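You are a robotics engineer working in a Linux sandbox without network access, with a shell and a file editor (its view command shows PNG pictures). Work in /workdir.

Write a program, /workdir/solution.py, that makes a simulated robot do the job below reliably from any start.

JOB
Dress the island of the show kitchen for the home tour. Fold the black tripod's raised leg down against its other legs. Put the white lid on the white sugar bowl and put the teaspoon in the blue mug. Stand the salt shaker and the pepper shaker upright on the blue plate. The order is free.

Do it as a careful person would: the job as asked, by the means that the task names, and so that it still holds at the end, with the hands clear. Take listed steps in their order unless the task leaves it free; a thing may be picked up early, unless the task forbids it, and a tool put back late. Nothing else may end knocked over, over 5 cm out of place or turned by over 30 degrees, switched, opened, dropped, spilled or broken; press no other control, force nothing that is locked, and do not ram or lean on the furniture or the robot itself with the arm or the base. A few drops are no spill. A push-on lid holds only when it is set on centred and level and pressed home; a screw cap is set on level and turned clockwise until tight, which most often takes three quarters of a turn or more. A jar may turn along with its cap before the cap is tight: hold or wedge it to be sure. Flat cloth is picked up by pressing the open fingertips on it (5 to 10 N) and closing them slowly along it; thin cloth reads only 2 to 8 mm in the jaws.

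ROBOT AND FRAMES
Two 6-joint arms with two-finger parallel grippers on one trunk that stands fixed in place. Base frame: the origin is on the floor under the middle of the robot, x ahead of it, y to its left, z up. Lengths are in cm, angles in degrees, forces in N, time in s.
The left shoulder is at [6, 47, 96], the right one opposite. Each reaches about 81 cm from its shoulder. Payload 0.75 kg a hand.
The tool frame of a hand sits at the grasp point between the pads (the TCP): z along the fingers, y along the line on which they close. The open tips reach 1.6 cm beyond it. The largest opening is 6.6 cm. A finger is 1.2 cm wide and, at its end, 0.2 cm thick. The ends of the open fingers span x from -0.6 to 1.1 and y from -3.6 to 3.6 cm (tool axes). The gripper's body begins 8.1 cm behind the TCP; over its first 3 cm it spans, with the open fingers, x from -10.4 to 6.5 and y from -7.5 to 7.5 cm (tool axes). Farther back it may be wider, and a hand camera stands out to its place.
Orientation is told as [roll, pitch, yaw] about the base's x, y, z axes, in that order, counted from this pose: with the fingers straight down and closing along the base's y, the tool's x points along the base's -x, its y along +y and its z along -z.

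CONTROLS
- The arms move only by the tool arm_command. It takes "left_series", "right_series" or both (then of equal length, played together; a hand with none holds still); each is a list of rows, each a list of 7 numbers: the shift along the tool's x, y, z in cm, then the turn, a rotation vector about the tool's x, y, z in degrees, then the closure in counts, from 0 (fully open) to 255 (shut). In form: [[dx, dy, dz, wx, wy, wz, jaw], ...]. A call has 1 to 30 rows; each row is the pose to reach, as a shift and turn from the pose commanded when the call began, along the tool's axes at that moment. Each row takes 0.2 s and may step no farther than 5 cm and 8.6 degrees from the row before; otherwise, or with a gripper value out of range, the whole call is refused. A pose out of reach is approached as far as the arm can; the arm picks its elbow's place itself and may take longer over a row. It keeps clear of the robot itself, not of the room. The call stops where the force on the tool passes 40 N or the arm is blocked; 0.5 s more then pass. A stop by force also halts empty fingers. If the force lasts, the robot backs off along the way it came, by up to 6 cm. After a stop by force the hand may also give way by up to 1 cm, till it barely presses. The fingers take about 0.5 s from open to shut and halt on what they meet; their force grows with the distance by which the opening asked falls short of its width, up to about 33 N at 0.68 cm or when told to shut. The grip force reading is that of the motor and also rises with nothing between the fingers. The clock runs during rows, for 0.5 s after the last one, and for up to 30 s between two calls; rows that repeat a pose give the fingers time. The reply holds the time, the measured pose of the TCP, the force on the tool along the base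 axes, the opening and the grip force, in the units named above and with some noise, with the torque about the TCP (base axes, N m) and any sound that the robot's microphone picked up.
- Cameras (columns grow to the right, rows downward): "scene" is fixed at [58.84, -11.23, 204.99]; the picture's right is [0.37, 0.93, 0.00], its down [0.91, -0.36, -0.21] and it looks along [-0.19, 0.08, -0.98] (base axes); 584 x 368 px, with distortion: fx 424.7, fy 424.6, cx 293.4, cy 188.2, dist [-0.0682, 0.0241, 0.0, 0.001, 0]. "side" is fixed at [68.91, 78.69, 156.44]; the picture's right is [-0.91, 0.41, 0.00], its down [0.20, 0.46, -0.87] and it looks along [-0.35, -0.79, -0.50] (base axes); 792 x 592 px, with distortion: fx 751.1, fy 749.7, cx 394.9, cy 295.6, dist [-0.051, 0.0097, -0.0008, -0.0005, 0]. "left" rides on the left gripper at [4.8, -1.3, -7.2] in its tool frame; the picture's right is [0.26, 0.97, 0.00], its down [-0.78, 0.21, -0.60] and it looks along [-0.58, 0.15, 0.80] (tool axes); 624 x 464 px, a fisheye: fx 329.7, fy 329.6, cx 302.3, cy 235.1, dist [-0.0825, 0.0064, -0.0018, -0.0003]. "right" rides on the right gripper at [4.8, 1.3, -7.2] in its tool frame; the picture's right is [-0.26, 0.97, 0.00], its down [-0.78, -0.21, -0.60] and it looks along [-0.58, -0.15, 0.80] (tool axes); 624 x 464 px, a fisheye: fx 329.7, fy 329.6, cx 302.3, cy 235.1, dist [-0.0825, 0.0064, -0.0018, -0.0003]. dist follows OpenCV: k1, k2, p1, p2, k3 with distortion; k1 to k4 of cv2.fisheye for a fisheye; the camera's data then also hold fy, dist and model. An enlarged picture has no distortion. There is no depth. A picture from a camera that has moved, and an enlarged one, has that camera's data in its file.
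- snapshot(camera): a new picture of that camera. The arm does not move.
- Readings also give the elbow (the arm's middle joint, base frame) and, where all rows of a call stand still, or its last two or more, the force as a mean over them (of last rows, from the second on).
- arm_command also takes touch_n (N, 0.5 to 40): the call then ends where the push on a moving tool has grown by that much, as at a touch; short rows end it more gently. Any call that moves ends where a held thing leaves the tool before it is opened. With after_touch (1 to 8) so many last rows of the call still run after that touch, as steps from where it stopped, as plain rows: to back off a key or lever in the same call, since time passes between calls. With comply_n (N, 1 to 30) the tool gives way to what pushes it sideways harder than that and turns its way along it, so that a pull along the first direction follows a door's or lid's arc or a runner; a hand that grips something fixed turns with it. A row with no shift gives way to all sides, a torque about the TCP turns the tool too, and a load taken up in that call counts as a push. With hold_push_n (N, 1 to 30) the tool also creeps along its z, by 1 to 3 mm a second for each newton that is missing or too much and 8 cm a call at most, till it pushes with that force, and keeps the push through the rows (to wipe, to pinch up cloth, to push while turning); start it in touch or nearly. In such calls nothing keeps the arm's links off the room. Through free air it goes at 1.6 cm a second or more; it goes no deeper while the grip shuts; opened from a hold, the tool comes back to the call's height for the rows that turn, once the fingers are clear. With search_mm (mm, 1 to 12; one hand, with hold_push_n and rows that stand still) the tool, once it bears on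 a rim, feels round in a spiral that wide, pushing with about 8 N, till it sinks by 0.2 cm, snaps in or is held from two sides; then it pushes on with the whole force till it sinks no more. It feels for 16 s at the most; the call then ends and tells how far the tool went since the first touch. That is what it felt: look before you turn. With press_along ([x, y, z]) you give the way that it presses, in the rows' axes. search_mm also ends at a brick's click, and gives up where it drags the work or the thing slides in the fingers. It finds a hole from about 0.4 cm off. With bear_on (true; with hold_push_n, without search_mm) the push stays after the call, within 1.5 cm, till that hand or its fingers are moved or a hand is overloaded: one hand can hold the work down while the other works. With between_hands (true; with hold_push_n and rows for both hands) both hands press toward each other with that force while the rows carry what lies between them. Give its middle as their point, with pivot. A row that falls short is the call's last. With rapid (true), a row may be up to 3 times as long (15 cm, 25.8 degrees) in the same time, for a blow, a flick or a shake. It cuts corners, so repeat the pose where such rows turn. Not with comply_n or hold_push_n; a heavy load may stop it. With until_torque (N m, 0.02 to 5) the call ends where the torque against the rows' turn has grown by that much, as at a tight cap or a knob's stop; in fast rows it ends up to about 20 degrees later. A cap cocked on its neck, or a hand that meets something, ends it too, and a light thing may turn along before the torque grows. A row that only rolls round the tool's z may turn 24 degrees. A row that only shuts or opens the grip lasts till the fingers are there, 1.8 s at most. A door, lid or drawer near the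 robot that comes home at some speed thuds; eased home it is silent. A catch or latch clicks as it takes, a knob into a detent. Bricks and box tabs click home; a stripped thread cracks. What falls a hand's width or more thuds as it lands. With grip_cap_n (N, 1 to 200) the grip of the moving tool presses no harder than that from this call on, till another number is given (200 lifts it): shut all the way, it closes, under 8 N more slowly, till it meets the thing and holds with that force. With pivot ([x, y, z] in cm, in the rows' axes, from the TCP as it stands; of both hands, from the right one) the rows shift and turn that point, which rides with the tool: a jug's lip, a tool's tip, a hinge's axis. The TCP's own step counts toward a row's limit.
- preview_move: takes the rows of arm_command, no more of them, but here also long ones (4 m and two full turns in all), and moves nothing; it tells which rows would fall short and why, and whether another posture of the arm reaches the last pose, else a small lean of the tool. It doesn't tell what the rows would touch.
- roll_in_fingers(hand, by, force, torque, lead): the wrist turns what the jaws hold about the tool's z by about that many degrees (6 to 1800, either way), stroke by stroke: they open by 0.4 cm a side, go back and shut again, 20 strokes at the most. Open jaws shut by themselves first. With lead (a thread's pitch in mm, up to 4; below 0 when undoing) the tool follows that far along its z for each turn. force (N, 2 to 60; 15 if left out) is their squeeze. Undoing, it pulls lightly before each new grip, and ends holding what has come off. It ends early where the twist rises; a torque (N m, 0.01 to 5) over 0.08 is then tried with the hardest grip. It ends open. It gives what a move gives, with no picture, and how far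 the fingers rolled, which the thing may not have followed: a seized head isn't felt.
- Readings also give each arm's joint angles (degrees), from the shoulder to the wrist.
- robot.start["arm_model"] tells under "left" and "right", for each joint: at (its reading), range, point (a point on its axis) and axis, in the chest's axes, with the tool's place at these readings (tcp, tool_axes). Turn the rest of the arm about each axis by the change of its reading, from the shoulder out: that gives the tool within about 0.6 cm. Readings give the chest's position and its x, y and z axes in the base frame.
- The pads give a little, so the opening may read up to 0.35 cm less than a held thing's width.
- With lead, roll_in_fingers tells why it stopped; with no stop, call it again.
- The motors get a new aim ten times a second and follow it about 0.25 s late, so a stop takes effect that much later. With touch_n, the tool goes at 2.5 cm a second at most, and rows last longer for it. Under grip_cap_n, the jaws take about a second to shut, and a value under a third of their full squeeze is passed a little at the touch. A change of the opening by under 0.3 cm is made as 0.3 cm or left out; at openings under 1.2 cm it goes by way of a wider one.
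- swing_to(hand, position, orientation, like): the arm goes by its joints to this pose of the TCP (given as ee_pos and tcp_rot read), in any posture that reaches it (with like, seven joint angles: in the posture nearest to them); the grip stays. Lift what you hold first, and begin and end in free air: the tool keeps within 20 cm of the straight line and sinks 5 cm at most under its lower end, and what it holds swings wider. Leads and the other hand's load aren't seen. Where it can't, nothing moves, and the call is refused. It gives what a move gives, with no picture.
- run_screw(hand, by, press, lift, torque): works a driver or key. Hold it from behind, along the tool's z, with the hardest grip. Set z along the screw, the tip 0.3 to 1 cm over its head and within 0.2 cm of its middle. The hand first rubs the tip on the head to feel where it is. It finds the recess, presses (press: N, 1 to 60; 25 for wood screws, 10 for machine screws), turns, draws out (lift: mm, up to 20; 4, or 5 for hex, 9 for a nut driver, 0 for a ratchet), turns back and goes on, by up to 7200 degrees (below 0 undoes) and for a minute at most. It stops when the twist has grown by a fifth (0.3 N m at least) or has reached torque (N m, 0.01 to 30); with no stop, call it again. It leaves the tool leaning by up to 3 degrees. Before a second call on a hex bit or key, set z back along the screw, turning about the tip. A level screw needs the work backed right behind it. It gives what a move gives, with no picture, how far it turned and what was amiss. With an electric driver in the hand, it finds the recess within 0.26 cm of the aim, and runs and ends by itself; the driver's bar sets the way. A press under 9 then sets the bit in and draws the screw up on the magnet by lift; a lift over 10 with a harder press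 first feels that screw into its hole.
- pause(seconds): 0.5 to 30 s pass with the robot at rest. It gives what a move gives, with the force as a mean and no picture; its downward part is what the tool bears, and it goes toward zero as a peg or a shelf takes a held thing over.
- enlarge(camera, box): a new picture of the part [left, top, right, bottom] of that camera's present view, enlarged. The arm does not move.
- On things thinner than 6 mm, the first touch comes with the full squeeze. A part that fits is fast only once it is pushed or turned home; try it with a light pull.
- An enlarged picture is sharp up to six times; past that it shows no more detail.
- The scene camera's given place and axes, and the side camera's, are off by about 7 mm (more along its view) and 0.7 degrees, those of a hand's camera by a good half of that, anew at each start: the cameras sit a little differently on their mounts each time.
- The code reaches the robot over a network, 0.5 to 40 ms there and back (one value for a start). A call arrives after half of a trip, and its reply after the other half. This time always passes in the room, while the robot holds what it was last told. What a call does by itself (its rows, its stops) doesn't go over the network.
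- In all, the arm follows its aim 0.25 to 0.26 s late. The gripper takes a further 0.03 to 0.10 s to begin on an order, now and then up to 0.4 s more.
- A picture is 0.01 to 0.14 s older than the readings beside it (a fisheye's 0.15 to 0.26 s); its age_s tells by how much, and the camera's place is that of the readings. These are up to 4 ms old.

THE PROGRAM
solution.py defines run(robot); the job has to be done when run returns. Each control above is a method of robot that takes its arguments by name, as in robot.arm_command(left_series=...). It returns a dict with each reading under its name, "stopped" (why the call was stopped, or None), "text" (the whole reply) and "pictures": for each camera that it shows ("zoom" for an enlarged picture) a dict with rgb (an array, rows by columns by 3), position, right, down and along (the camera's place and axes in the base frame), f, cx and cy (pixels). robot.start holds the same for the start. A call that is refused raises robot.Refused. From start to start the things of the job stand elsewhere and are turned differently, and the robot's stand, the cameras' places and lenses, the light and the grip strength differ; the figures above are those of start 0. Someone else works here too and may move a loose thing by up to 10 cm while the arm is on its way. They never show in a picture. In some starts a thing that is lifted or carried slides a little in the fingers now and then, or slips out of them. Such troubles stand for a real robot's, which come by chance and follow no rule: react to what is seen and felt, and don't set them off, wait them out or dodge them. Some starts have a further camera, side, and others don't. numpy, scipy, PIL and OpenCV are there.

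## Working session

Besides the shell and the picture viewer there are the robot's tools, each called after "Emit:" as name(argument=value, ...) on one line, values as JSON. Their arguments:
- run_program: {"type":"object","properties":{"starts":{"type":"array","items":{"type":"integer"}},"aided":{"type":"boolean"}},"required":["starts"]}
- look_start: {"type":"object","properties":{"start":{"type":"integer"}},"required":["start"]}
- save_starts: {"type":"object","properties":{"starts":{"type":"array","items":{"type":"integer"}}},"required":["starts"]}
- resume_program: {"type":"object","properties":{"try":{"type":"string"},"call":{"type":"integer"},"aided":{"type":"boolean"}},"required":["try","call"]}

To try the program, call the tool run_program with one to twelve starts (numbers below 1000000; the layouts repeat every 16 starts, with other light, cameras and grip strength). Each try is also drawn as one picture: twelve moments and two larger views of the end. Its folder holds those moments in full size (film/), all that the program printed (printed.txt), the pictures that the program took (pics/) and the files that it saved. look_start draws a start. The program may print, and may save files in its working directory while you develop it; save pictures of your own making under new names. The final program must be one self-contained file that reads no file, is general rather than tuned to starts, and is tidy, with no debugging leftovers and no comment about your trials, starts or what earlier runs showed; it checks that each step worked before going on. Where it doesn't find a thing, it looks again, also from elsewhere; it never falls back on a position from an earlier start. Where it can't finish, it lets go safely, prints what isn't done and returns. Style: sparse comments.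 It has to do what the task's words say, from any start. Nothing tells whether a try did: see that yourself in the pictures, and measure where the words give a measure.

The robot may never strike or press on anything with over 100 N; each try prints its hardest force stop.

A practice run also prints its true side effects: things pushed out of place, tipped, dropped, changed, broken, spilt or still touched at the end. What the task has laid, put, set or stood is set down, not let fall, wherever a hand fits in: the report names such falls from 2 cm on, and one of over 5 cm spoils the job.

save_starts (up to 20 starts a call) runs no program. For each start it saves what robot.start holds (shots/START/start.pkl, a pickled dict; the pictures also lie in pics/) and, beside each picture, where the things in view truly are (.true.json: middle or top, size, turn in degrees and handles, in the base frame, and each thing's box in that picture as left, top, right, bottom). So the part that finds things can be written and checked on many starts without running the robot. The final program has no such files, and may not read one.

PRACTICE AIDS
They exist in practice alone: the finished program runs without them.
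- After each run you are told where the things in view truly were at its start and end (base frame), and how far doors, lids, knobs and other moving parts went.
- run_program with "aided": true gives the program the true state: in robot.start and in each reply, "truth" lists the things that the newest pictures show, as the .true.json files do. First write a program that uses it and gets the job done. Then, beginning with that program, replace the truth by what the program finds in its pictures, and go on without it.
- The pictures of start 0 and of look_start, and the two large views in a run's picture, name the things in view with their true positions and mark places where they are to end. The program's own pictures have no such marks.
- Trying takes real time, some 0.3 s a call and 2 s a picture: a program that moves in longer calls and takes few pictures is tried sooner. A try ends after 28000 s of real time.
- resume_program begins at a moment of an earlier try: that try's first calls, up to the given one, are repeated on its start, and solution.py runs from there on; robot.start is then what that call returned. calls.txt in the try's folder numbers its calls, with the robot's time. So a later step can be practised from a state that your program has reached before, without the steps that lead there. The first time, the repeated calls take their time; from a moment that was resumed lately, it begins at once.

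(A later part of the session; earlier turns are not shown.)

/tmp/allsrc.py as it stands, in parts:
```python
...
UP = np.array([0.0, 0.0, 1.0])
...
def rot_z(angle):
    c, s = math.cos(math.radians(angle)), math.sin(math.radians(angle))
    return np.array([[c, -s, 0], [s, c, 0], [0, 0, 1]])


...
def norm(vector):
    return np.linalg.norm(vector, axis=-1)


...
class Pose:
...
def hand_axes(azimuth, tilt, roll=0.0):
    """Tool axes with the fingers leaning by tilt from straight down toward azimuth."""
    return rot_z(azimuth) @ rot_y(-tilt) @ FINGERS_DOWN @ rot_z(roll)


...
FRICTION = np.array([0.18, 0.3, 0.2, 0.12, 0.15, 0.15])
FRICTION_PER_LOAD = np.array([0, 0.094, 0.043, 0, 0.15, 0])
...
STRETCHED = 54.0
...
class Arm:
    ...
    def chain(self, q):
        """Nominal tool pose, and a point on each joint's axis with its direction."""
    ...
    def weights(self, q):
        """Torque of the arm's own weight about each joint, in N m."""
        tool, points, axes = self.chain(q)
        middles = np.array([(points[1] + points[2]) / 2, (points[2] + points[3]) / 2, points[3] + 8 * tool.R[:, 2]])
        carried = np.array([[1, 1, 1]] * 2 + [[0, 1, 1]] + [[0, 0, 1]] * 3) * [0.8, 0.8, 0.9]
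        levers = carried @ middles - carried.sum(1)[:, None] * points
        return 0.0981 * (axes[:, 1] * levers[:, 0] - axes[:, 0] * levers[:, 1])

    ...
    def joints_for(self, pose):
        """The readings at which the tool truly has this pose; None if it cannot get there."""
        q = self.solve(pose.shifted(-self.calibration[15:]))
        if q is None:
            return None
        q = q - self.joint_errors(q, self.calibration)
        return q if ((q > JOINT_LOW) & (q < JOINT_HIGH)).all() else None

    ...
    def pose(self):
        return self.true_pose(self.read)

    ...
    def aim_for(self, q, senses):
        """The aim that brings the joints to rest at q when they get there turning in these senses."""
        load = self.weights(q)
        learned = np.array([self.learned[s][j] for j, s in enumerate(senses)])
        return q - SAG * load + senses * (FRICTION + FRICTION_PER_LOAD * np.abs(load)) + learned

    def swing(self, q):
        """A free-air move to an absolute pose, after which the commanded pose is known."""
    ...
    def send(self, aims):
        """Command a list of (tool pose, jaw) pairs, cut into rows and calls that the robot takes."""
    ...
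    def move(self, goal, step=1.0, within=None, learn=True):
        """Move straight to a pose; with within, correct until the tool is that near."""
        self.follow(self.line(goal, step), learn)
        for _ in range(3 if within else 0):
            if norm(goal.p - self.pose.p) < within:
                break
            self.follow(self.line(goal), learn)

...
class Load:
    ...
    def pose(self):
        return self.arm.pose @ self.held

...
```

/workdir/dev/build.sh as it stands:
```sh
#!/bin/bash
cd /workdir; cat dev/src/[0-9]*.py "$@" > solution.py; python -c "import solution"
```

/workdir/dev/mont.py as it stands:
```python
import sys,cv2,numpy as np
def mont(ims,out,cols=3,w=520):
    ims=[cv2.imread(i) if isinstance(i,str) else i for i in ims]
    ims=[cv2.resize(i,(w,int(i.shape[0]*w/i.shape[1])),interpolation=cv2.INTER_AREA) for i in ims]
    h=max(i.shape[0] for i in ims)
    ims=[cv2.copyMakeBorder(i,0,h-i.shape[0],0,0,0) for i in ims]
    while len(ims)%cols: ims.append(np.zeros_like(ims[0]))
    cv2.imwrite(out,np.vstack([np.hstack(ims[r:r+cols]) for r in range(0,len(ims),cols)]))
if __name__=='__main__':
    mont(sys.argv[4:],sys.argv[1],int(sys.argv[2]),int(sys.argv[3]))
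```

View /tmp/m.png

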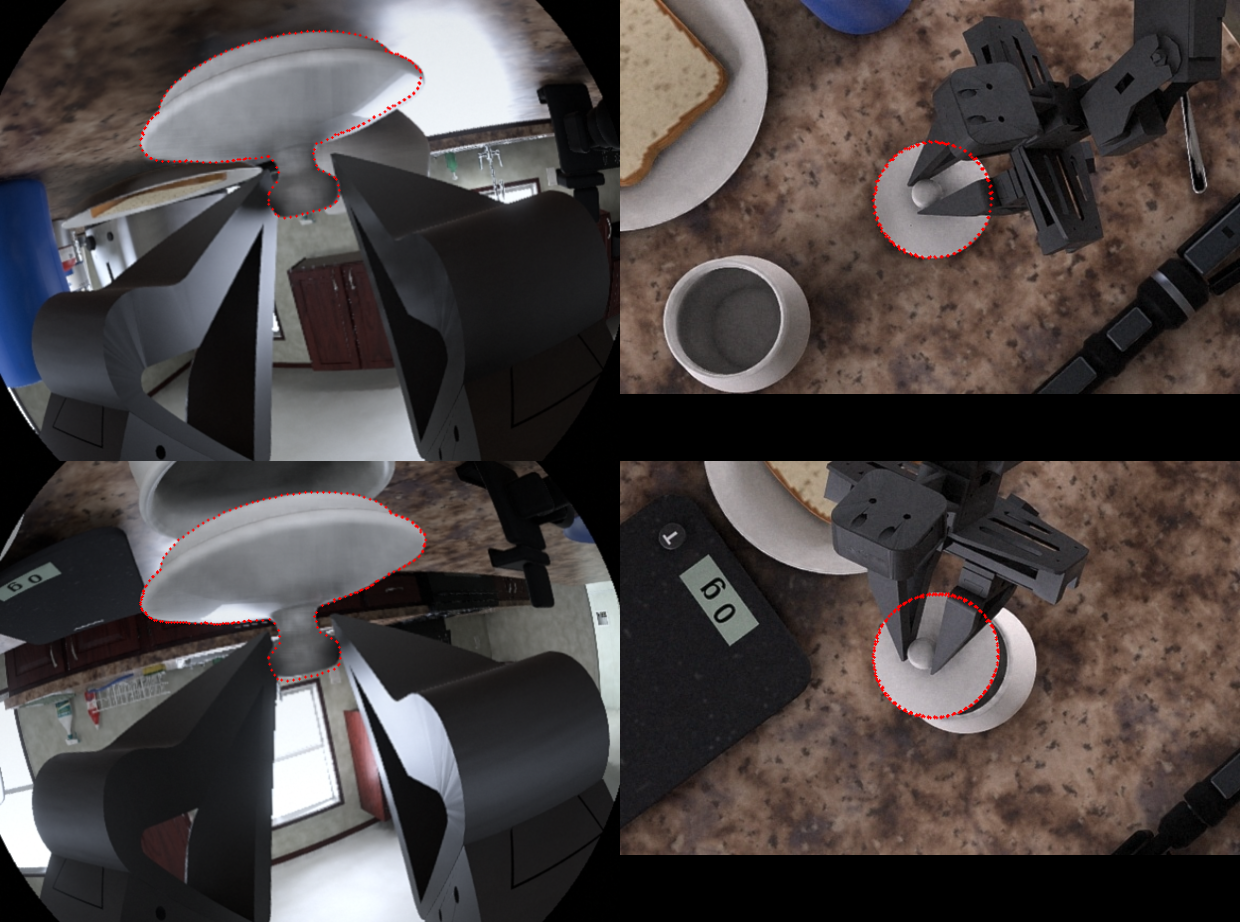

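```bash
cd /workdir; cat > dev/t_stairs.py <<'E'


np.set_printoptions(precision=2, suppress=True, linewidth=200)
class Arm2(Arm):
    def follow(self, path, learn=True):
        aims, last, senses = [], self.read, self.senses
        for q in path:
            senses = np.where(np.abs(q - last) > 0.02, np.sign(q - last), senses).astype(int)
            if min(q[2], last[2]) < STRETCHED:
                senses[1:3] = 1
                aims += self.stairs(last, q, senses)
            else:
                aims.append(self.aim_for(q, senses))
            last = q
        self.send([(self.chain(aim)[0], self.jaw) for aim in aims + aims[-1:] * 2])
        self.senses = senses
        if learn:
            for j, sense in enumerate(senses):
                lesson = 0.7 * np.clip(last[j] - self.read[j], -0.5, 0.5) * abs(sense)
                self.learned[sense][j] = np.clip(self.learned[sense][j] + lesson, -0.8, 0.8)

    def stairs(self, start, end, senses):
        if (end > start - 0.02)[1:3].all():
            return [self.aim_for(end, senses)]
        slack = 2 * (FRICTION + FRICTION_PER_LOAD * np.abs(self.weights(end))) * [0, 1, 1, 0, 0, 0]
        count = math.ceil(min(abs(end - start)[1:3]) / 0.8 + 1e-6)
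        aims = []
        for before, after in itertools.pairwise(np.linspace(start, end, count + 1)):
            top = np.r_[after[0], np.minimum(before, after)[1:3], after[3:]]
            low, high, last = (self.aim_for(q, senses) for q in (before, top, after))
            aims += [low - slack, high - slack, high - slack, high, last, last]
        return aims

def run(robot):
    for cls in (Arm2, Arm):
        arm = cls(robot, "right")
        F = {}
        old = arm.take_readings
        def tr(reply): old(reply); F["f"] = norm(np.array(reply["right_contact_force"])); F["t"] = reply["clock"]
        arm.take_readings = tr
        out = rot_z(30)[:, 0]
        def at(r, z): return Pose(arm.shoulder * [1, 1, 0] + r * out + z * UP, hand_axes(30, 62))
        arm.swing(arm.joints_for(at(62, 112)))
        for r in (71.5, 72.6, 73.2):
            line = []
            for k, (dr, z) in enumerate([(0, 107.5), (0, 106.3), (0.2, 106.3), (-0.2, 106.3), (0, 106.3), (0, 105.2), (0, 107.5), (-5, 109)]):
                goal = at(r + dr, z)
                try:
                    arm.move(goal, step=0.25 if k == 5 else 1.0, within=0.1 if k in (1, 2, 3, 4) else None)
                    e = arm.pose.p - goal.p
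                    line.append("e%.0f F%.0f (%.2f %.2f)" % (arm.read[2], F["f"], e @ out, e[2]))
                except Trouble as t:
                    line.append("STOP e%.0f %s" % (arm.read[2], str(t)[35:42]))
            print(cls.__name__, r, "t%.0f" % F["t"], " | ".join(line))
        print(arm.learned[1][1:3], arm.learned[-1][1:3])
E
dev/build.sh dev/t_stairs.py
```

```text
(no output)
```

Emit:
run_program(starts=[23,7,18])

```text
start 23: the program ran to its end; ended at 447 s after 130 calls; force stops 6, the hardest at 40 N; side effects: none; picture: runs/015_start23/film.png
truly, at the start (base frame, cm): third tripod leg middle [38.1, 2.7, 102.1], turned to 45.0 degrees (shut 0.0, open 52.0); sugar bowl lid middle [55.7, -9.6, 93.3], turned -1.0 degrees; sugar bowl middle [70.5, -9.9, 94.7], turned 163.0 degrees; teaspoon middle [37.9, -6.1, 92.2], turned -117.0 degrees; pepper shaker middle [43.9, 23.8, 95.9], turned 72.0 degrees; side plate top [62.4, 30.2, 92.1], turned 8.0 degrees; salt shaker middle [36.2, 24.9, 95.9], turned -59.0 degrees; first tripod leg middle [35.4, 6.5, 93.0], turned to 7.7 degrees (shut 0.0, open 52.0); second tripod leg middle [35.8, 2.2, 92.8], turned to 2.2 degrees (shut 0.0, open 52.0); mug middle [50.5, -27.2, 96.2], turned -116.0 degrees; phone tripod middle [54.1, 6.0, 94.8], turned 97.0 degrees; dial middle [62.5, -45.0, 96.3], turned to 0.0 degrees (shut 0.0, open 355.0); kitchen timer middle [62.5, -45.0, 93.2], turned -90.0 degrees; price card middle [62.5, -61.0, 96.2], turned -93.0 degrees; tripod extension middle [59.0, 6.5, 95.1], slid to 0.0 (shut 0.0, open 15.0); side plate middle [62.4, 30.2, 92.5], turned 8.0 degrees
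truly, at the end (base frame, cm): third tripod leg middle [38.1, 2.7, 102.1], turned to 45.0 degrees (shut 0.0, open 52.0); sugar bowl lid middle [55.7, -9.6, 93.3], turned -1.0 degrees; sugar bowl middle [70.5, -9.9, 94.7], turned 163.0 degrees; teaspoon middle [37.9, -6.1, 92.2], turned -117.0 degrees; pepper shaker middle [43.9, 23.8, 95.9], turned 72.0 degrees; side plate top [62.4, 30.2, 92.1], turned 8.0 degrees; salt shaker middle [36.2, 24.9, 95.9], turned -59.0 degrees; phone clamp jaw middle [71.3, 8.0, 99.1], slid to -0.0 (shut 0.0, open 2.8); tripod head middle [70.3, 7.8, 94.7], turned to 85.0 degrees (shut 0.0, open 85.0); tripod extension middle [59.0, 6.5, 95.1], slid to 0.0 (shut 0.0, open 15.0); tripod thumb screw middle [67.7, 10.4, 95.6], turned to 0.0 degrees (shut 0.0, open 120.0); slice of bread middle [68.3, -28.5, 92.8]; side plate middle [68.4, -28.5, 92.5], turned -90.0 degrees; phone tripod middle [54.1, 6.0, 94.8], turned 97.0 degrees; mug middle [50.5, -27.2, 96.2], turned -116.0 degrees; kitchen scale tare button middle [82.1, -29.3, 93.4], slid to -0.0 (shut 0.0, open 0.2)
truly, parts that move: third tripod leg turns from 0 (shut) to 52 (open) degrees: 45 at the start, 45 to 45 on the way, 45 at the end; first tripod leg turns from 0 (shut) to 52 (open) degrees: 7.7 at the start, 7.7 to 7.7 on the way, 7.7 at the end; second tripod leg turns from 0 (shut) to 52 (open) degrees: 2.2 at the start, 2.2 to 2.2 on the way, 2.2 at the end; dial turns from 0 (shut) to 355 (open) degrees: 0 at the start, 0 to 0 on the way, 0 at the end; tripod extension slides from 0 (shut) to 150 (open) mm: 0 at the start, 0 to 0 on the way, 0 at the end; phone clamp jaw slides from 0 (shut) to 28 (open) mm: -0 at the start, -0 to -0 on the way, -0 at the end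; tripod head turns from 0 (shut) to 85 (open) degrees: 85 at the start, 85 to 85 on the way, 85 at the end; tripod thumb screw turns from 0 (shut) to 120 (open) degrees: 0 at the start, 0 to 0 on the way, 0 at the end
Arm2 71.5 t75 e47 F5 (-0.05 -0.17) | e49 F18 (-0.06 0.04) | e48 F11 (-0.06 -0.03) | e50 F13 (0.06 0.00) | e49 F3 (0.10 -0.35) | e51 F13 (-0.07 0.41) | e46 F9 (-0.05 0.49) | e66 F28 (-0.05 0.20)
Arm2 72.6 t170 e38 F11 (0.10 -0.12) | e42 F8 (0.03 0.15) | e41 F2 (-0.00 -0.46) | e44 F13 (0.01 0.10) | e42 F13 (0.03 0.13) | e44 F6 (-0.05 0.25) | e39 F35 (0.03 -0.40) | e63 F29 (-0.07 -0.66)
Arm2 73.2 t254 e35 F4 (-0.16 0.13) | STOP e37 ow 3 (r | e35 F19 (0.09 0.77) | e40 F9 (0.05 0.06) | e38 F17 (0.08 -0.29) | e41 F7 (-0.05 0.28) | e34 F8 (-0.03 0.77) | STOP e37 ow 15 (
[0.26 0.8 ] [0.08 0.  ]
Arm 71.5 t316 e47 F17 (-0.13 0.09) | e49 F7 (-0.08 0.02) | e48 F20 (-0.07 0.08) | e50 F10 (0.02 0.11) | e49 F13 (-0.06 -0.17) | e51 F22 (0.02 0.30) | e46 F29 (0.08 -0.40) | e66 F28 (0.09 -0.02)
Arm 72.6 t390 e39 F7 (-0.07 0.72) | e42 F9 (-0.03 0.15) | e41 F9 (0.05 0.16) | e44 F27 (-0.02 -0.05) | e42 F15 (-0.07 0.42) | e45 F31 (0.09 -0.28) | e39 F36 (0.05 -0.46) | e61 F30 (0.14 0.33)
Arm 73.2 t447 e34 F13 (-0.04 0.32) | STOP e37 ow 15 ( | e34 F29 (0.18 0.57) | STOP e39 ow 20 ( | STOP e38 ow 3 (r | e41 F19 (0.05 0.23) | e36 F22 (-0.04 0.24) | STOP e36 ow 4 (r
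[ 0.8  -0.46] [-0.09 -0.02]

start 7: the program ran to its end; ended at 442 s after 122 calls; force stops 4, the hardest at 40 N; side effects: none; picture: runs/015_start7/film.png
truly, at the start (base frame, cm): third tripod leg middle [38.1, 2.7, 102.1], turned to 45.0 degrees (shut 0.0, open 52.0); sugar bowl lid middle [55.7, -9.6, 93.3], turned -1.0 degrees; sugar bowl middle [70.5, -9.9, 94.7], turned 163.0 degrees; teaspoon middle [37.9, -6.1, 92.2], turned -117.0 degrees; mug blue top [51.3, -25.6, 92.2], turned -116.0 degrees; pepper shaker middle [43.9, 23.8, 95.9], turned 72.0 degrees; side plate top [62.4, 30.2, 92.1], turned 8.0 degrees; salt shaker middle [36.2, 24.9, 95.9], turned -59.0 degrees; mug middle [50.5, -27.2, 96.2], turned -116.0 degrees; dial middle [62.5, -45.0, 96.3], turned to 0.0 degrees (shut 0.0, open 355.0); kitchen timer middle [62.5, -45.0, 93.2], turned -90.0 degrees; price card middle [62.5, -61.0, 96.2], turned -93.0 degrees; side plate middle [62.4, 30.2, 92.5], turned 8.0 degrees
truly, at the end (base frame, cm): third tripod leg middle [38.1, 2.7, 102.1], turned to 45.0 degrees (shut 0.0, open 52.0); sugar bowl lid middle [55.7, -9.6, 93.3], turned -1.0 degrees; sugar bowl middle [70.5, -9.9, 94.7], turned 163.0 degrees; teaspoon middle [37.9, -6.1, 92.2], turned -117.0 degrees; mug blue top [51.3, -25.6, 92.2], turned -116.0 degrees; pepper shaker middle [43.9, 23.8, 95.9], turned 72.0 degrees; side plate top [62.4, 30.2, 92.1], turned 8.0 degrees; salt shaker middle [36.2, 24.9, 95.9], turned -59.0 degrees; slice of bread middle [68.3, -28.5, 92.8]; phone clamp jaw middle [71.3, 8.0, 99.1], slid to -0.0 (shut 0.0, open 2.8); side plate middle [68.4, -28.5, 92.5], turned -90.0 degrees; mug middle [50.5, -27.2, 96.2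], turned -116.0 degrees; tripod extension middle [59.0, 6.5, 95.1], slid to 0.0 (shut 0.0, open 15.0); tripod head middle [70.3, 7.8, 94.7], turned to 85.0 degrees (shut 0.0, open 85.0); phone tripod middle [54.1, 6.0, 94.8], turned 97.0 degrees; tripod thumb screw middle [67.7, 10.4, 95.6], turned to 0.0 degrees (shut 0.0, open 120.0)
truly, parts that move: third tripod leg turns from 0 (shut) to 52 (open) degrees: 45 at the start, 45 to 45 on the way, 45 at the end; dial turns from 0 (shut) to 355 (open) degrees: 0 at the start, 0 to 0 on the way, 0 at the end; tripod extension slides from 0 (shut) to 150 (open) mm: 0 at the start, 0 to 0 on the way, 0 at the end; phone clamp jaw slides from 0 (shut) to 28 (open) mm: -0 at the start, -0 to -0 on the way, -0 at the end; tripod head turns from 0 (shut) to 85 (open) degrees: 85 at the start, 85 to 85 on the way, 85 at the end; tripod thumb screw turns from 0 (shut) to 120 (open) degrees: 0 at the start, 0 to 0 on the way, 0 at the end; kitchen scale tare button slides from 0 (shut) to 2 (open) mm: -0 at the start, -0 to -0 on the way, -0 at the end
Arm2 71.5 t68 e47 F6 (-0.16 0.12) | e49 F15 (-0.04 -0.33) | e48 F7 (0.01 0.03) | e50 F4 (0.09 -0.04) | e50 F10 (-0.08 -0.06) | e50 F6 (0.10 -0.08) | e47 F6 (0.04 -0.31) | e65 F28 (0.21 0.27)
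Arm2 72.6 t161 e40 F3 (-0.20 -0.18) | e42 F10 (0.07 0.39) | e40 F14 (0.06 0.03) | e44 F8 (0.06 -0.13) | e42 F18 (0.03 0.03) | e45 F9 (0.07 -0.61) | e39 F13 (-0.09 0.42) | e61 F29 (-0.04 0.49)
Arm2 73.2 t247 e34 F9 (0.02 0.14) | e38 F4 (-0.10 0.10) | e37 F7 (-0.01 -0.20) | STOP e37 ow 4 (r | STOP e39 ow 4 (r | e41 F5 (0.05 1.35) | e35 F14 (-0.09 0.90) | e59 F32 (-0.08 1.76)
[ 0.8  -0.07] [0.21 0.  ]
Arm 71.5 t295 e47 F19 (-0.11 0.20) | e49 F12 (0.01 -0.03) | e48 F14 (-0.08 0.01) | e50 F10 (-0.05 0.01) | e49 F10 (0.04 0.04) | e51 F19 (0.11 0.27) | e47 F2 (0.03 -0.62) | e66 F28 (-0.01 0.03)
Arm 72.6 t364 e39 F26 (-0.01 -0.17) | e43 F22 (0.02 -0.47) | e41 F12 (-0.07 0.00) | e44 F14 (0.08 0.00) | e42 F11 (0.00 0.00) | e45 F23 (-0.00 -0.44) | e39 F5 (-0.03 0.72) | e62 F28 (0.05 -0.31)
Arm 73.2 t442 e34 F8 (0.08 0.36) | STOP e38 ow 16 ( | e37 F37 (-0.11 0.69) | STOP e38 ow 8 (r | e39 F36 (0.01 0.03) | e40 F17 (-0.14 1.67) | e35 F13 (-0.17 0.78) | e60 F30 (-0.25 1.42)
[0.8  0.21] [0.27 0.02]

start 18: the program ran to its end; ended at 475 s after 129 calls; force stops 0; side effects: none; picture: runs/015_start18/film.png
truly, at the start (base frame, cm): third tripod leg middle [43.1, -2.3, 102.1], turned to 45.0 degrees (shut 0.0, open 52.0); sugar bowl lid middle [56.6, -13.0, 93.3], turned -152.0 degrees; sugar bowl middle [71.5, -12.8, 94.7], turned -53.0 degrees; teaspoon middle [42.9, -12.2, 92.2], turned 44.0 degrees; mug blue top [50.5, -35.7, 92.2], turned 149.0 degrees; pepper shaker middle [48.7, 17.5, 95.9], turned 35.0 degrees; side plate top [66.2, 27.5, 92.1], turned -161.0 degrees; salt shaker middle [48.2, 27.2, 95.9], turned 127.0 degrees; second tripod leg middle [40.8, -2.8, 92.8], turned to 2.2 degrees (shut 0.0, open 52.0); first tripod leg middle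 [40.4, 1.5, 93.0], turned to 7.7 degrees (shut 0.0, open 52.0); mug middle [49.0, -34.8, 96.2], turned 149.0 degrees; phone tripod middle [59.1, 1.0, 94.8], turned 97.0 degrees
truly, at the end (base frame, cm): third tripod leg middle [43.1, -2.3, 102.1], turned to 45.0 degrees (shut 0.0, open 52.0); sugar bowl lid middle [56.6, -13.0, 93.3], turned -152.0 degrees; sugar bowl middle [71.5, -12.8, 94.7], turned -53.0 degrees; teaspoon middle [42.9, -12.2, 92.2], turned 44.0 degrees; mug blue top [50.5, -35.7, 92.2], turned 149.0 degrees; pepper shaker middle [48.7, 17.5, 95.9], turned 35.0 degrees; side plate top [66.2, 27.5, 92.1], turned -161.0 degrees; salt shaker middle [48.2, 27.2, 95.9], turned 127.0 degrees; tripod extension middle [64.0, 1.5, 95.1], slid to 0.0 (shut 0.0, open 15.0); phone tripod middle [59.1, 1.0, 94.8], turned 97.0 degrees; phone clamp jaw middle [76.3, 3.0, 99.1], slid to -0.0 (shut 0.0, open 2.8); tripod head middle [75.3, 2.8, 94.7], turned to 85.0 degrees (shut 0.0, open 85.0); tripod thumb screw middle [72.7, 5.4, 95.6], turned to 0.0 degrees (shut 0.0, open 120.0); slice of bread middle [73.3, -33.6, 92.8]; side plate middle [73.4, -33.5, 92.5], turned -90.0 degrees; second tripod leg middle [40.8, -2.8, 92.8], turned to 2.2 degrees (shut 0.0, open 52.0)
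truly, parts that move: third tripod leg turns from 0 (shut) to 52 (open) degrees: 45 at the start, 45 to 45 on the way, 45 at the end; second tripod leg turns from 0 (shut) to 52 (open) degrees: 2.2 at the start, 2.2 to 2.2 on the way, 2.2 at the end; first tripod leg turns from 0 (shut) to 52 (open) degrees: 7.7 at the start, 7.7 to 7.7 on the way, 7.7 at the end; tripod extension slides from 0 (shut) to 150 (open) mm: 0 at the start, 0 to 0 on the way, 0 at the end; phone clamp jaw slides from 0 (shut) to 28 (open) mm: -0 at the start, -0 to -0 on the way, -0 at the end; tripod thumb screw turns from 0 (shut) to 120 (open) degrees: 0 at the start, 0 to 0 on the way, 0 at the end; tripod head turns from 0 (shut) to 85 (open) degrees: 85 at the start, 85 to 85 on the way, 85 at the end
Arm2 71.5 t80 e47 F6 (-0.13 0.20) | e48 F5 (0.10 0.19) | e48 F4 (-0.03 -0.01) | e50 F13 (-0.06 0.43) | e49 F10 (0.01 -0.30) | e51 F8 (0.03 0.24) | e47 F12 (-0.03 -0.53) | e66 F25 (0.03 0.14)
Arm2 72.6 t161 e39 F4 (-0.15 0.39) | e42 F6 (0.04 0.05) | e41 F10 (-0.02 -0.22) | e43 F4 (0.02 0.04) | e42 F5 (0.01 0.02) | e44 F7 (0.02 -0.01) | e39 F32 (-0.03 -0.11) | e62 F27 (-0.02 -0.46)
Arm2 73.2 t271 e34 F5 (0.03 0.56) | e38 F10 (0.05 0.19) | e37 F9 (-0.01 -0.08) | e39 F15 (0.00 -0.07) | e38 F33 (0.00 -0.31) | e41 F12 (-0.03 -0.12) | e34 F13 (0.13 0.28) | e60 F28 (-0.08 0.13)
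[ 0.13 -0.36] [-0.01  0.  ]
Arm 71.5 t322 e46 F7 (-0.11 0.47) | e49 F8 (-0.01 0.01) | e48 F19 (0.02 -0.45) | e50 F17 (-0.02 -0.03) | e49 F2 (-0.01 -0.03) | e51 F16 (-0.07 0.03) | e46 F10 (0.11 0.42) | e67 F25 (0.02 -0.49)
Arm 72.6 t390 e39 F10 (-0.01 0.25) | e43 F4 (-0.05 0.04) | e40 F9 (0.05 0.56) | e43 F29 (-0.03 0.24) | e43 F9 (0.03 -0.26) | e46 F13 (-0.07 -0.11) | e41 F12 (-0.12 -0.12) | e62 F22 (-0.02 0.09)
Arm 73.2 t475 e34 F7 (-0.00 0.07) | e38 F14 (0.05 0.32) | e37 F7 (-0.01 -0.03) | e40 F7 (0.02 0.00) | e38 F8 (0.09 0.05) | e41 F9 (0.01 0.08) | e33 F33 (0.16 0.32) | e60 F28 (-0.10 0.15)
[-0.43  0.25] [-0.19  0.75]
```

```bash
cd /workdir; sp(){ echo "== $1"; grep -v "follow\|jaw" runs/014_start$1/log.txt | sed -n '/PLAN teaspoon/,/PLAN shaker/p' | sed 's/SURVEY \(#[0-9]*\).*\(.mug.: [^]]*]\).*\(.filled.*\), .plate.*/SURVEY \1 \2 \3/' | cut -c1-200 | sed 's/^ *[0-9]*\/ *//'; }; sp 28; sp 18; sp 25
```

```text
== 28
331 PLAN teaspoon mug ('right', np.float64(2.2), 35)
365   confirm teaspoon #24,25 [0.6  0.76] shift [-0.01 -0.1 ] 0.5
368   confirm teaspoon #26 [0.66] shift [0.08 0.23] 0.2
371   confirm teaspoon #27 [0.67] shift [-0.01  0.03] 0.0
377   held teaspoon #28,29 [0.64 0.53] -> [0.68 0.69] moved [-0.15 -0.15  0.41] turn 4.8 at [ 32.36 -12.36  93.42] axis [-0.34 -0.94 -0.06] gap 0.69
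377 DELIVER [43.98 -8.42 99.7 ] 2.4 49
388 TROUBLE in command the right arm stopped: stopped in row 9 (right hand): the held thing left the tool; the commanded pose is now the measured one
388 DELIVER [ 32.5  -12.32  91.7 ] 0.1 29
396 TROUBLE in watch the teaspoon is not between the fingers
416 SURVEY #30 'mug': [44.68, -8.61] 'filled': np.False_, 'spoon': None
416 PLAN shaker plate ('left', np.float64(1.4), 54)
== 18
404 PLAN teaspoon mug ('right', np.float64(2.0), 35)
441   confirm teaspoon #36,37 [0.72 0.7 ] shift [0.06 0.02] 0.4
445   confirm teaspoon #38 [0.73] shift [0.07 0.05] 0.2
448   confirm teaspoon #39 [0.74] shift [0.15 0.17] 0.3
453   held teaspoon #40,41 [0.35 0.36] -> [0.69 0.66] moved [-0.21 -0.25  0.49] turn 2.5 at [ 43.17 -12.03  93.52] axis [-0.71 -0.7  -0.06] gap 0.7
453 DELIVER [ 50.62 -34.53  99.7 ] 2.2 43
467   held teaspoon #42,43 [0.18 0.05] -> [0.65 0.17] moved [ 0.76 -1.08  0.43] turn 13.5 at [ 50.74 -34.58 111.05] axis [-0.2   0.35  0.92] gap 0.7
467   SET_DOWN False apart 11.81
467 DELIVER [ 52.79 -36.2   99.29] 1.7 18
474   held teaspoon #44,45 [0.6 0.1] -> [0.77 0.12] moved [-0.47  0.38 -0.76] turn 8.0 at [ 53.31 -36.18 109.58] axis [ 0.31 -0.2   0.93] gap 0.7
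474   SET_DOWN False apart 10.66
474 DELIVER [ 53.   -35.69  99.29] 0.6 8
481   held teaspoon #46,47 [ 0.62 -0.03] -> [ 0.79 -0.01] moved [0.29 0.03 0.13] turn 2.7 at [ 54.33 -35.95 110.32] axis [ 0.18 -0.07  0.98] gap 0.7
481   SET_DOWN False apart 11.10
481 DELIVER [ 53.   -35.69  99.29] 0.7 3
486   held teaspoon #48,49 [ 0.69 -0.03] -> [ 0.77 -0.04] moved [0.05 0.04 0.09] turn 0.7 at [ 54.11 -35.92 110.2 ] axis [ 0.22 -0.06  0.97] gap 0.7
486   confirm mug #50,51 [0.38 0.83] shift [0.03 0.01] 0.0
491   held teaspoon #52,53 [ 0.72 -0.  ] -> [ 0.78 -0.02] moved [ 0.12 -0.06 -0.03] turn 1.1 at [ 54.05 -36.01 108.8 ] axis [ 0.21 -0.06  0.98] gap 0.7
491   confirm mug #54,55 [0.39 0.75] shift [0.03 0.01] 0.0
500   held teaspoon #56,57 [ 0.62 -0.  ] -> [0.65 0.21] moved [ 1.65 -0.42  0.4 ] turn 16.4 at [ 54.68 -36.07  99.57] axis [-0.05  0.03  1.  ] gap 0.7
500   confirm mug #58,59 [0.66 0.8 ] shift [ 0.15 -0.12] 0.0
500   SET_DOWN False apart 3.70
509 DELIVER [ 50.26 -35.15  99.7 ] 1.2 9
512   held teaspoon #60,61 [ 0.56 -0.07] -> [0.73 0.16] moved [-1.12  0.11 -0.44] turn 11.0 at [ 48.11 -35.03 110.1 ] axis [ 0.01 -0.01  1.  ] gap 0.7
512   SET_DOWN False apart 10.95
512 DELIVER [ 43.02 -11.91  91.7 ] 0.1 49
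526   held teaspoon #62,63 [0.68 0.34] -> [0.7  0.45] moved [-0.06 -0.12 -0.22] turn 2.8 at [ 43.02 -12.06  93.24] axis [-0.26 -0.96  0.03] gap 0.68
529   held teaspoon #64,65 [0.66 0.39] -> [0.67 0.42] moved [-0.02 -0.16 -0.1 ] turn 0.9 at [ 42.97 -12.08  92.67] axis [-0.26 -0.96 -0.01] gap 0.68
529   SET_DOWN False apart 1.04
533 DELIVER [ 43.02 -11.91  91.7 ] 0.3 3
534   held teaspoon #66,67 [0.61 0.37] -> [0.7  0.39] moved [-0.   -0.17 -0.1 ] turn 1.9 at [ 43.15 -12.05  93.41] axis [-0.27 -0.96 -0.  ] gap 0.68
538   held teaspoon #68,69 [0.6  0.44] -> [0.73 0.39] moved [0.16 0.6  0.13] turn 3.7 at [ 43.17 -11.31  92.98] axis [-0.27 -0.96 -0.09] gap 0.68
545   held teaspoon #70,71 [0.64 0.4 ] -> [0.71 0.48] moved [-0.12 -0.37 -0.08] turn 3.9 at [ 42.85 -12.33  91.57] axis [-0.25 -0.97  0.04] gap 0.68
545   SET_DOWN True apart 0.73
563 SURVEY #72 'mug': [50.98, -35.15] 'filled': np.False_, 'spoon': [42.76, -12.93]
563 PLAN teaspoon mug ('right', np.float64(2.1), 35)
597   confirm teaspoon #73,74 [0.76 0.75] shift [-0.03  0.01] 0.5
601   confirm teaspoon #75 [0.79] shift [0.01 0.06] 0.0
604   confirm teaspoon #76 [0.81] shift [0.   0.05] 0.1
609   held teaspoon #77,78 [0.39 0.51] -> [0.45 0.71] moved [ 0.08 -0.04  0.21] turn 10.2 at [ 42.7  -12.85  93.33] axis [-0.25 -0.95 -0.19] gap 0.7
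609 DELIVER [ 53.07 -35.15  99.29] 2.2 48
622   held teaspoon #79,80 [0.3  0.03] -> [0.75 0.36] moved [ 0.79 -0.02 -0.5 ] turn 14.9 at [ 55.06 -34.97 109.92] axis [-0.02  0.    1.  ] gap 0.7
622   SET_DOWN False apart 10.97
622 DELIVER [ 53.07 -35.15  99.29] 0.7 6
628   held teaspoon #81,82 [0.47 0.26] -> [0.57 0.44] moved [-0.16  0.07  0.52] turn 4.9 at [ 54.01 -35.28 111.16] axis [ 0.28 -0.01  0.96] gap 0.7
628   SET_DOWN False apart 11.99
628 DELIVER [ 53.   -34.61  99.29] 1.8 7
633   held teaspoon #83,84 [0.61 0.23] -> [0.56 0.58] moved [-0.28  0.03 -0.13] turn 3.4 at [ 53.76 -34.15 109.95] axis [0.26 0.05 0.96] gap 0.7
633   confirm mug #85,86 [0.   0.74] shift [0.07 0.01] 0.0
638   held teaspoon #87,88 [0.52 0.51] -> [0.55 0.54] moved [0.   0.03 0.06] turn 1.1 at [ 53.96 -34.35 108.8 ] axis [0.23 0.05 0.97] gap 0.7
638   confirm mug #89,90 [0.  0.7] shift [0.06 0.02] 0.0
647   held teaspoon #91,92 [0.42 0.36] -> [0.64 0.19] moved [0.21 0.03 0.04] turn 3.8 at [ 53.16 -34.37  99.2 ] axis [0.16 0.06 0.98] gap 0.7
647   confirm mug #93,94 [0.53 0.8 ] shift [0. 0.] 0.0
647   SET_DOWN True apart 0.67
662 SURVEY #95 'mug': [50.98, -35.15] 'filled': np.True_, 'spoon': None
662 PLAN shaker plate ('left', np.float64(1.6), 54)
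== 25
316 PLAN teaspoon mug ('right', np.float64(2.5), 24)
349   confirm teaspoon #24,25 [0.52 0.69] shift [0.01 0.04] 0.3
352   confirm teaspoon #26 [0.56] shift [0.05 0.06] 0.5
355   confirm teaspoon #27 [0.63] shift [0.17 0.09] 0.6
361   held teaspoon #28,29 [0.4  0.48] -> [0.8 0.6] moved [0.28 0.31 0.47] turn 9.7 at [ 38.26 -33.6   93.61] axis [-0.82 -0.54 -0.17] gap 0.72
361 DELIVER [ 53.21 -31.52  99.29] 1.0 39
373   held teaspoon #30,31 [0.49 0.08] -> [0.82 0.24] moved [ 0.31 -0.46 -0.25] turn 3.4 at [ 53.99 -33.01 110.13] axis [ 0.09 -0.16  0.98] gap 0.72
373   SET_DOWN False apart 10.95
373 DELIVER [ 53.64 -31.19  99.29] 0.7 8
380   held teaspoon #32,33 [0.75 0.17] -> [0.85 0.34] moved [-0.18  0.13  0.3 ] turn 0.6 at [ 54.33 -32.04 110.57] axis [ 0.16 -0.17  0.97] gap 0.72
380   confirm mug #34,35 [0.   0.88] shift [0.09 0.07] 0.0
386   held teaspoon #36,37 [0.84 0.02] -> [0.8  0.46] moved [ 0.29 -0.27  0.17] turn 6.5 at [ 54.55 -32.05 108.93] axis [ 0.08 -0.11  0.99] gap 0.72
386   SET_DOWN False apart 9.68
391 DELIVER [ 53.64 -31.19  99.29] 1.2 4
393   held teaspoon #38,39 [0.77 0.49] -> [0.82 0.58] moved [-0.01  0.03  0.14] turn 3.0 at [ 54.43 -32.04 110.38] axis [ 0.15 -0.15  0.98] gap 0.72
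393   confirm mug #40,41 [0.   0.89] shift [0.07 0.03] 0.0
399   held teaspoon #42,43 [0.81 0.38] -> [0.81 0.46] moved [-0.03  0.11  0.02] turn 1.8 at [ 54.35 -31.79 108.71] axis [ 0.17 -0.19  0.97] gap 0.72
399   confirm mug #44,45 [0.   0.89] shift [0.07 0.02] 0.0
408   held teaspoon #46,47 [0.65 0.26] -> [0.78 0.43] moved [ 0.57 -0.64 -0.03] turn 8.7 at [ 54.24 -31.78  99.1 ] axis [ 0.08 -0.05  1.  ] gap 0.72
408   confirm mug #48,49 [0.51 0.89] shift [ 0.08 -0.04] 0.0
408   SET_DOWN False apart 1.89
417 DELIVER [ 53.97 -30.75  99.29] 1.3 8
420   held teaspoon #50,51 [0.58 0.29] -> [0.87 0.32] moved [-0.83  0.68 -0.06] turn 14.0 at [ 54.2  -30.67 110.25] axis [ 0.38 -0.25  0.89] gap 0.72
420   SET_DOWN False apart 11.74
420 DELIVER [ 53.64 -31.19  99.29] 1.1 8
427   held teaspoon #52,53 [0.81 0.08] -> [0.86 0.35] moved [ 0.12 -0.32  0.31] turn 5.3 at [ 54.58 -32.25 110.61] axis [ 0.12 -0.1   0.99] gap 0.72
427   SET_DOWN False apart 11.38
427 DELIVER [ 37.84 -34.21  91.7 ] 0.0 41
440   held teaspoon #54,55 [0.16 0.16] -> [0.8  0.51] moved [0.29 0.24 0.72] turn 10.0 at [ 38.07 -34.14  94.15] axis [-0.83 -0.52 -0.19] gap 0.72
440   SET_DOWN False apart 3.58
440 DELIVER [ 37.84 -34.21  91.7 ] 0.0 6
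446   held teaspoon #56,57 [0.8  0.52] -> [0.85 0.53] moved [0.12 0.21 0.19] turn 4.4 at [ 37.91 -34.2   93.61] axis [-0.85 -0.52 -0.07] gap 0.72
446   SET_DOWN False apart 2.24
446 DELIVER [ 37.84 -34.21  91.7 ] 0.0 4
451   held teaspoon #58,59 [0.68 0.45] -> [0.79 0.59] moved [-0.13 -0.06  0.26] turn 2.4 at [ 37.69 -34.29  93.74] axis [-0.86 -0.5  -0.06] gap 0.72
455   held teaspoon #60,61 [0.74 0.3 ] -> [0.8  0.62] moved [0.02 0.01 0.32] turn 5.4 at [ 37.82 -34.22  93.11] axis [-0.86 -0.5  -0.11] gap 0.72
455   SET_DOWN False apart 2.02
460 DELIVER [ 37.84 -34.21  91.7 ] 0.0 4
462   held teaspoon #62,63 [0.74 0.38] -> [0.77 0.5 ] moved [-0.03 -0.    0.11] turn 1.4 at [ 37.88 -34.19  93.59] axis [-0.87 -0.5  -0.05] gap 0.68
466   held teaspoon #64,65 [0.6  0.23] -> [0.7  0.42] moved [0.43 0.21 0.32] turn 9.7 at [ 38.27 -33.94  93.25] axis [-0.83 -0.52 -0.19] gap 0.68
466   SET_DOWN False apart 2.73
471 DELIVER [ 37.84 -34.21  91.7 ] 0.0 6
473   held teaspoon #66,67 [0.48 0.23] -> [0.87 0.34] moved [-0.67 -0.48 -0.17] turn 2.5 at [ 37.   -34.65  92.95] axis [-0.88 -0.48  0.01] gap 0.68
473   SET_DOWN False apart 1.64
491 SURVEY #68 'mug': [52.16, -29.71] 'filled': np.False_, 'spoon': [36.2, -34.61]
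491 PLAN teaspoon mug ('right', np.float64(2.6), 24)
516   confirm teaspoon #69,70 [0.49 0.65] shift [0.1  0.06] 0.1
520   confirm teaspoon #71 [0.52] shift [0.35 0.22] 0.5
523   confirm teaspoon #72 [0.54] shift [-0.4  -0.21] 0.4
530 TROUBLE in take the fingers missed the teaspoon
540 SURVEY #73 'mug': [52.15, -29.71] 'filled': np.False_, 'spoon': [36.05, -34.48]
540 PLAN teaspoon mug ('right', np.float64(2.2), 35)
569   confirm teaspoon #74,75 [0.56 0.57] shift [-0.21  0.11] 1.1
572   confirm teaspoon #76 [0.42] shift [0.28 0.05] 0.5
578   confirm teaspoon #77 [0.47] shift [-0.14 -0.03] 0.3
584 TROUBLE in take the fingers missed the teaspoon
594 SURVEY #78 'mug': [52.16, -29.71] 'filled': np.False_, 'spoon': [35.72, -33.72]
594 PLAN teaspoon mug ('right', np.float64(2.2), 35)
625   confirm teaspoon #79,80 [0.5  0.65] shift [-0.04  0.01] 0.2
628   confirm teaspoon #81 [0.49] shift [0.23 0.06] 0.3
631   confirm teaspoon #82 [0.48] shift [-0.03  0.  ] 0.3
637   held teaspoon #83,84 [0.21 0.5 ] -> [0.39 0.7 ] moved [-0.05 -0.01  0.15] turn 2.5 at [ 35.78 -33.76  93.37] axis [-0.98 -0.19 -0.06] gap 0.68
637 DELIVER [ 52.16 -30.43  99.7 ] 1.7 46
651   held teaspoon #85,86 [0.06 0.  ] -> [0.56 0.75] moved [-0.04  1.12  0.37] turn 13.8 at [ 51.98 -30.55 111.2 ] axis [-0.01 -0.4   0.92] gap 0.68
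651   SET_DOWN False apart 11.93
651 DELIVER [ 52.16 -30.43  99.7 ] 1.4 6
656   held teaspoon #87,88 [0.31 0.46] -> [0.55 0.62] moved [-0.08 -0.1  -0.24] turn 3.0 at [ 52.2  -31.85 110.4 ] axis [-0.01 -0.13  0.99] gap 0.68
656   confirm mug #89,90 [0.19 0.81] shift [0.09 0.12] 0.0
662   held teaspoon #91,92 [0.4  0.61] -> [0.57 0.62] moved [ 0.02  0.03 -0.2 ] turn 2.1 at [ 52.2  -31.47 108.72] axis [ 0.01 -0.16  0.99] gap 0.68
662   SET_DOWN False apart 9.10
667 DELIVER [ 53.21 -27.9   99.29] 0.7 16
671   held teaspoon #93,94 [0.49 0.38] -> [0.57 0.46] moved [ 0.11  0.12 -0.19] turn 1.4 at [ 53.91 -26.48 110.03] axis [0.09 0.19 0.98] gap 0.68
671   confirm mug #95,96 [0.   0.82] shift [0.07 0.08] 0.0
676   held teaspoon #97,98 [0.49 0.4 ] -> [0.63 0.42] moved [-0.   -0.05 -0.07] turn 1.4 at [ 53.75 -27.1  108.76] axis [0.1  0.2  0.97] gap 0.68
676   confirm mug #99,100 [0.   0.82] shift [0.04 0.03] 0.0
685   held teaspoon #101,102 [0.5  0.35] -> [0.61 0.45] moved [-0.08 -0.15 -0.38] turn 1.5 at [ 53.01 -28.08  98.81] axis [0.13 0.22 0.97] gap 0.68
685   confirm mug #103,104 [0.82 0.83] shift [0.09 0.07] 0.0
685   SET_DOWN True apart 0.60
701 SURVEY #105 'mug': [52.16, -29.71] 'filled': np.False_, 'spoon': None
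701 PLAN shaker plate ('left', np.float64(1.5), 54)
```

```bash
cd /workdir/runs/014_start25; python ../../dev/mont.py /tmp/m.png 4 480 v027.jpg v028.jpg v029.jpg v030.jpg v031.jpg v032.jpg v036.jpg v037.jpg v046.jpg v047.jpg v050.jpg v051.jpg v054.jpg v055.jpg v072.jpg v077.jpg
```

```text
(no output)
```

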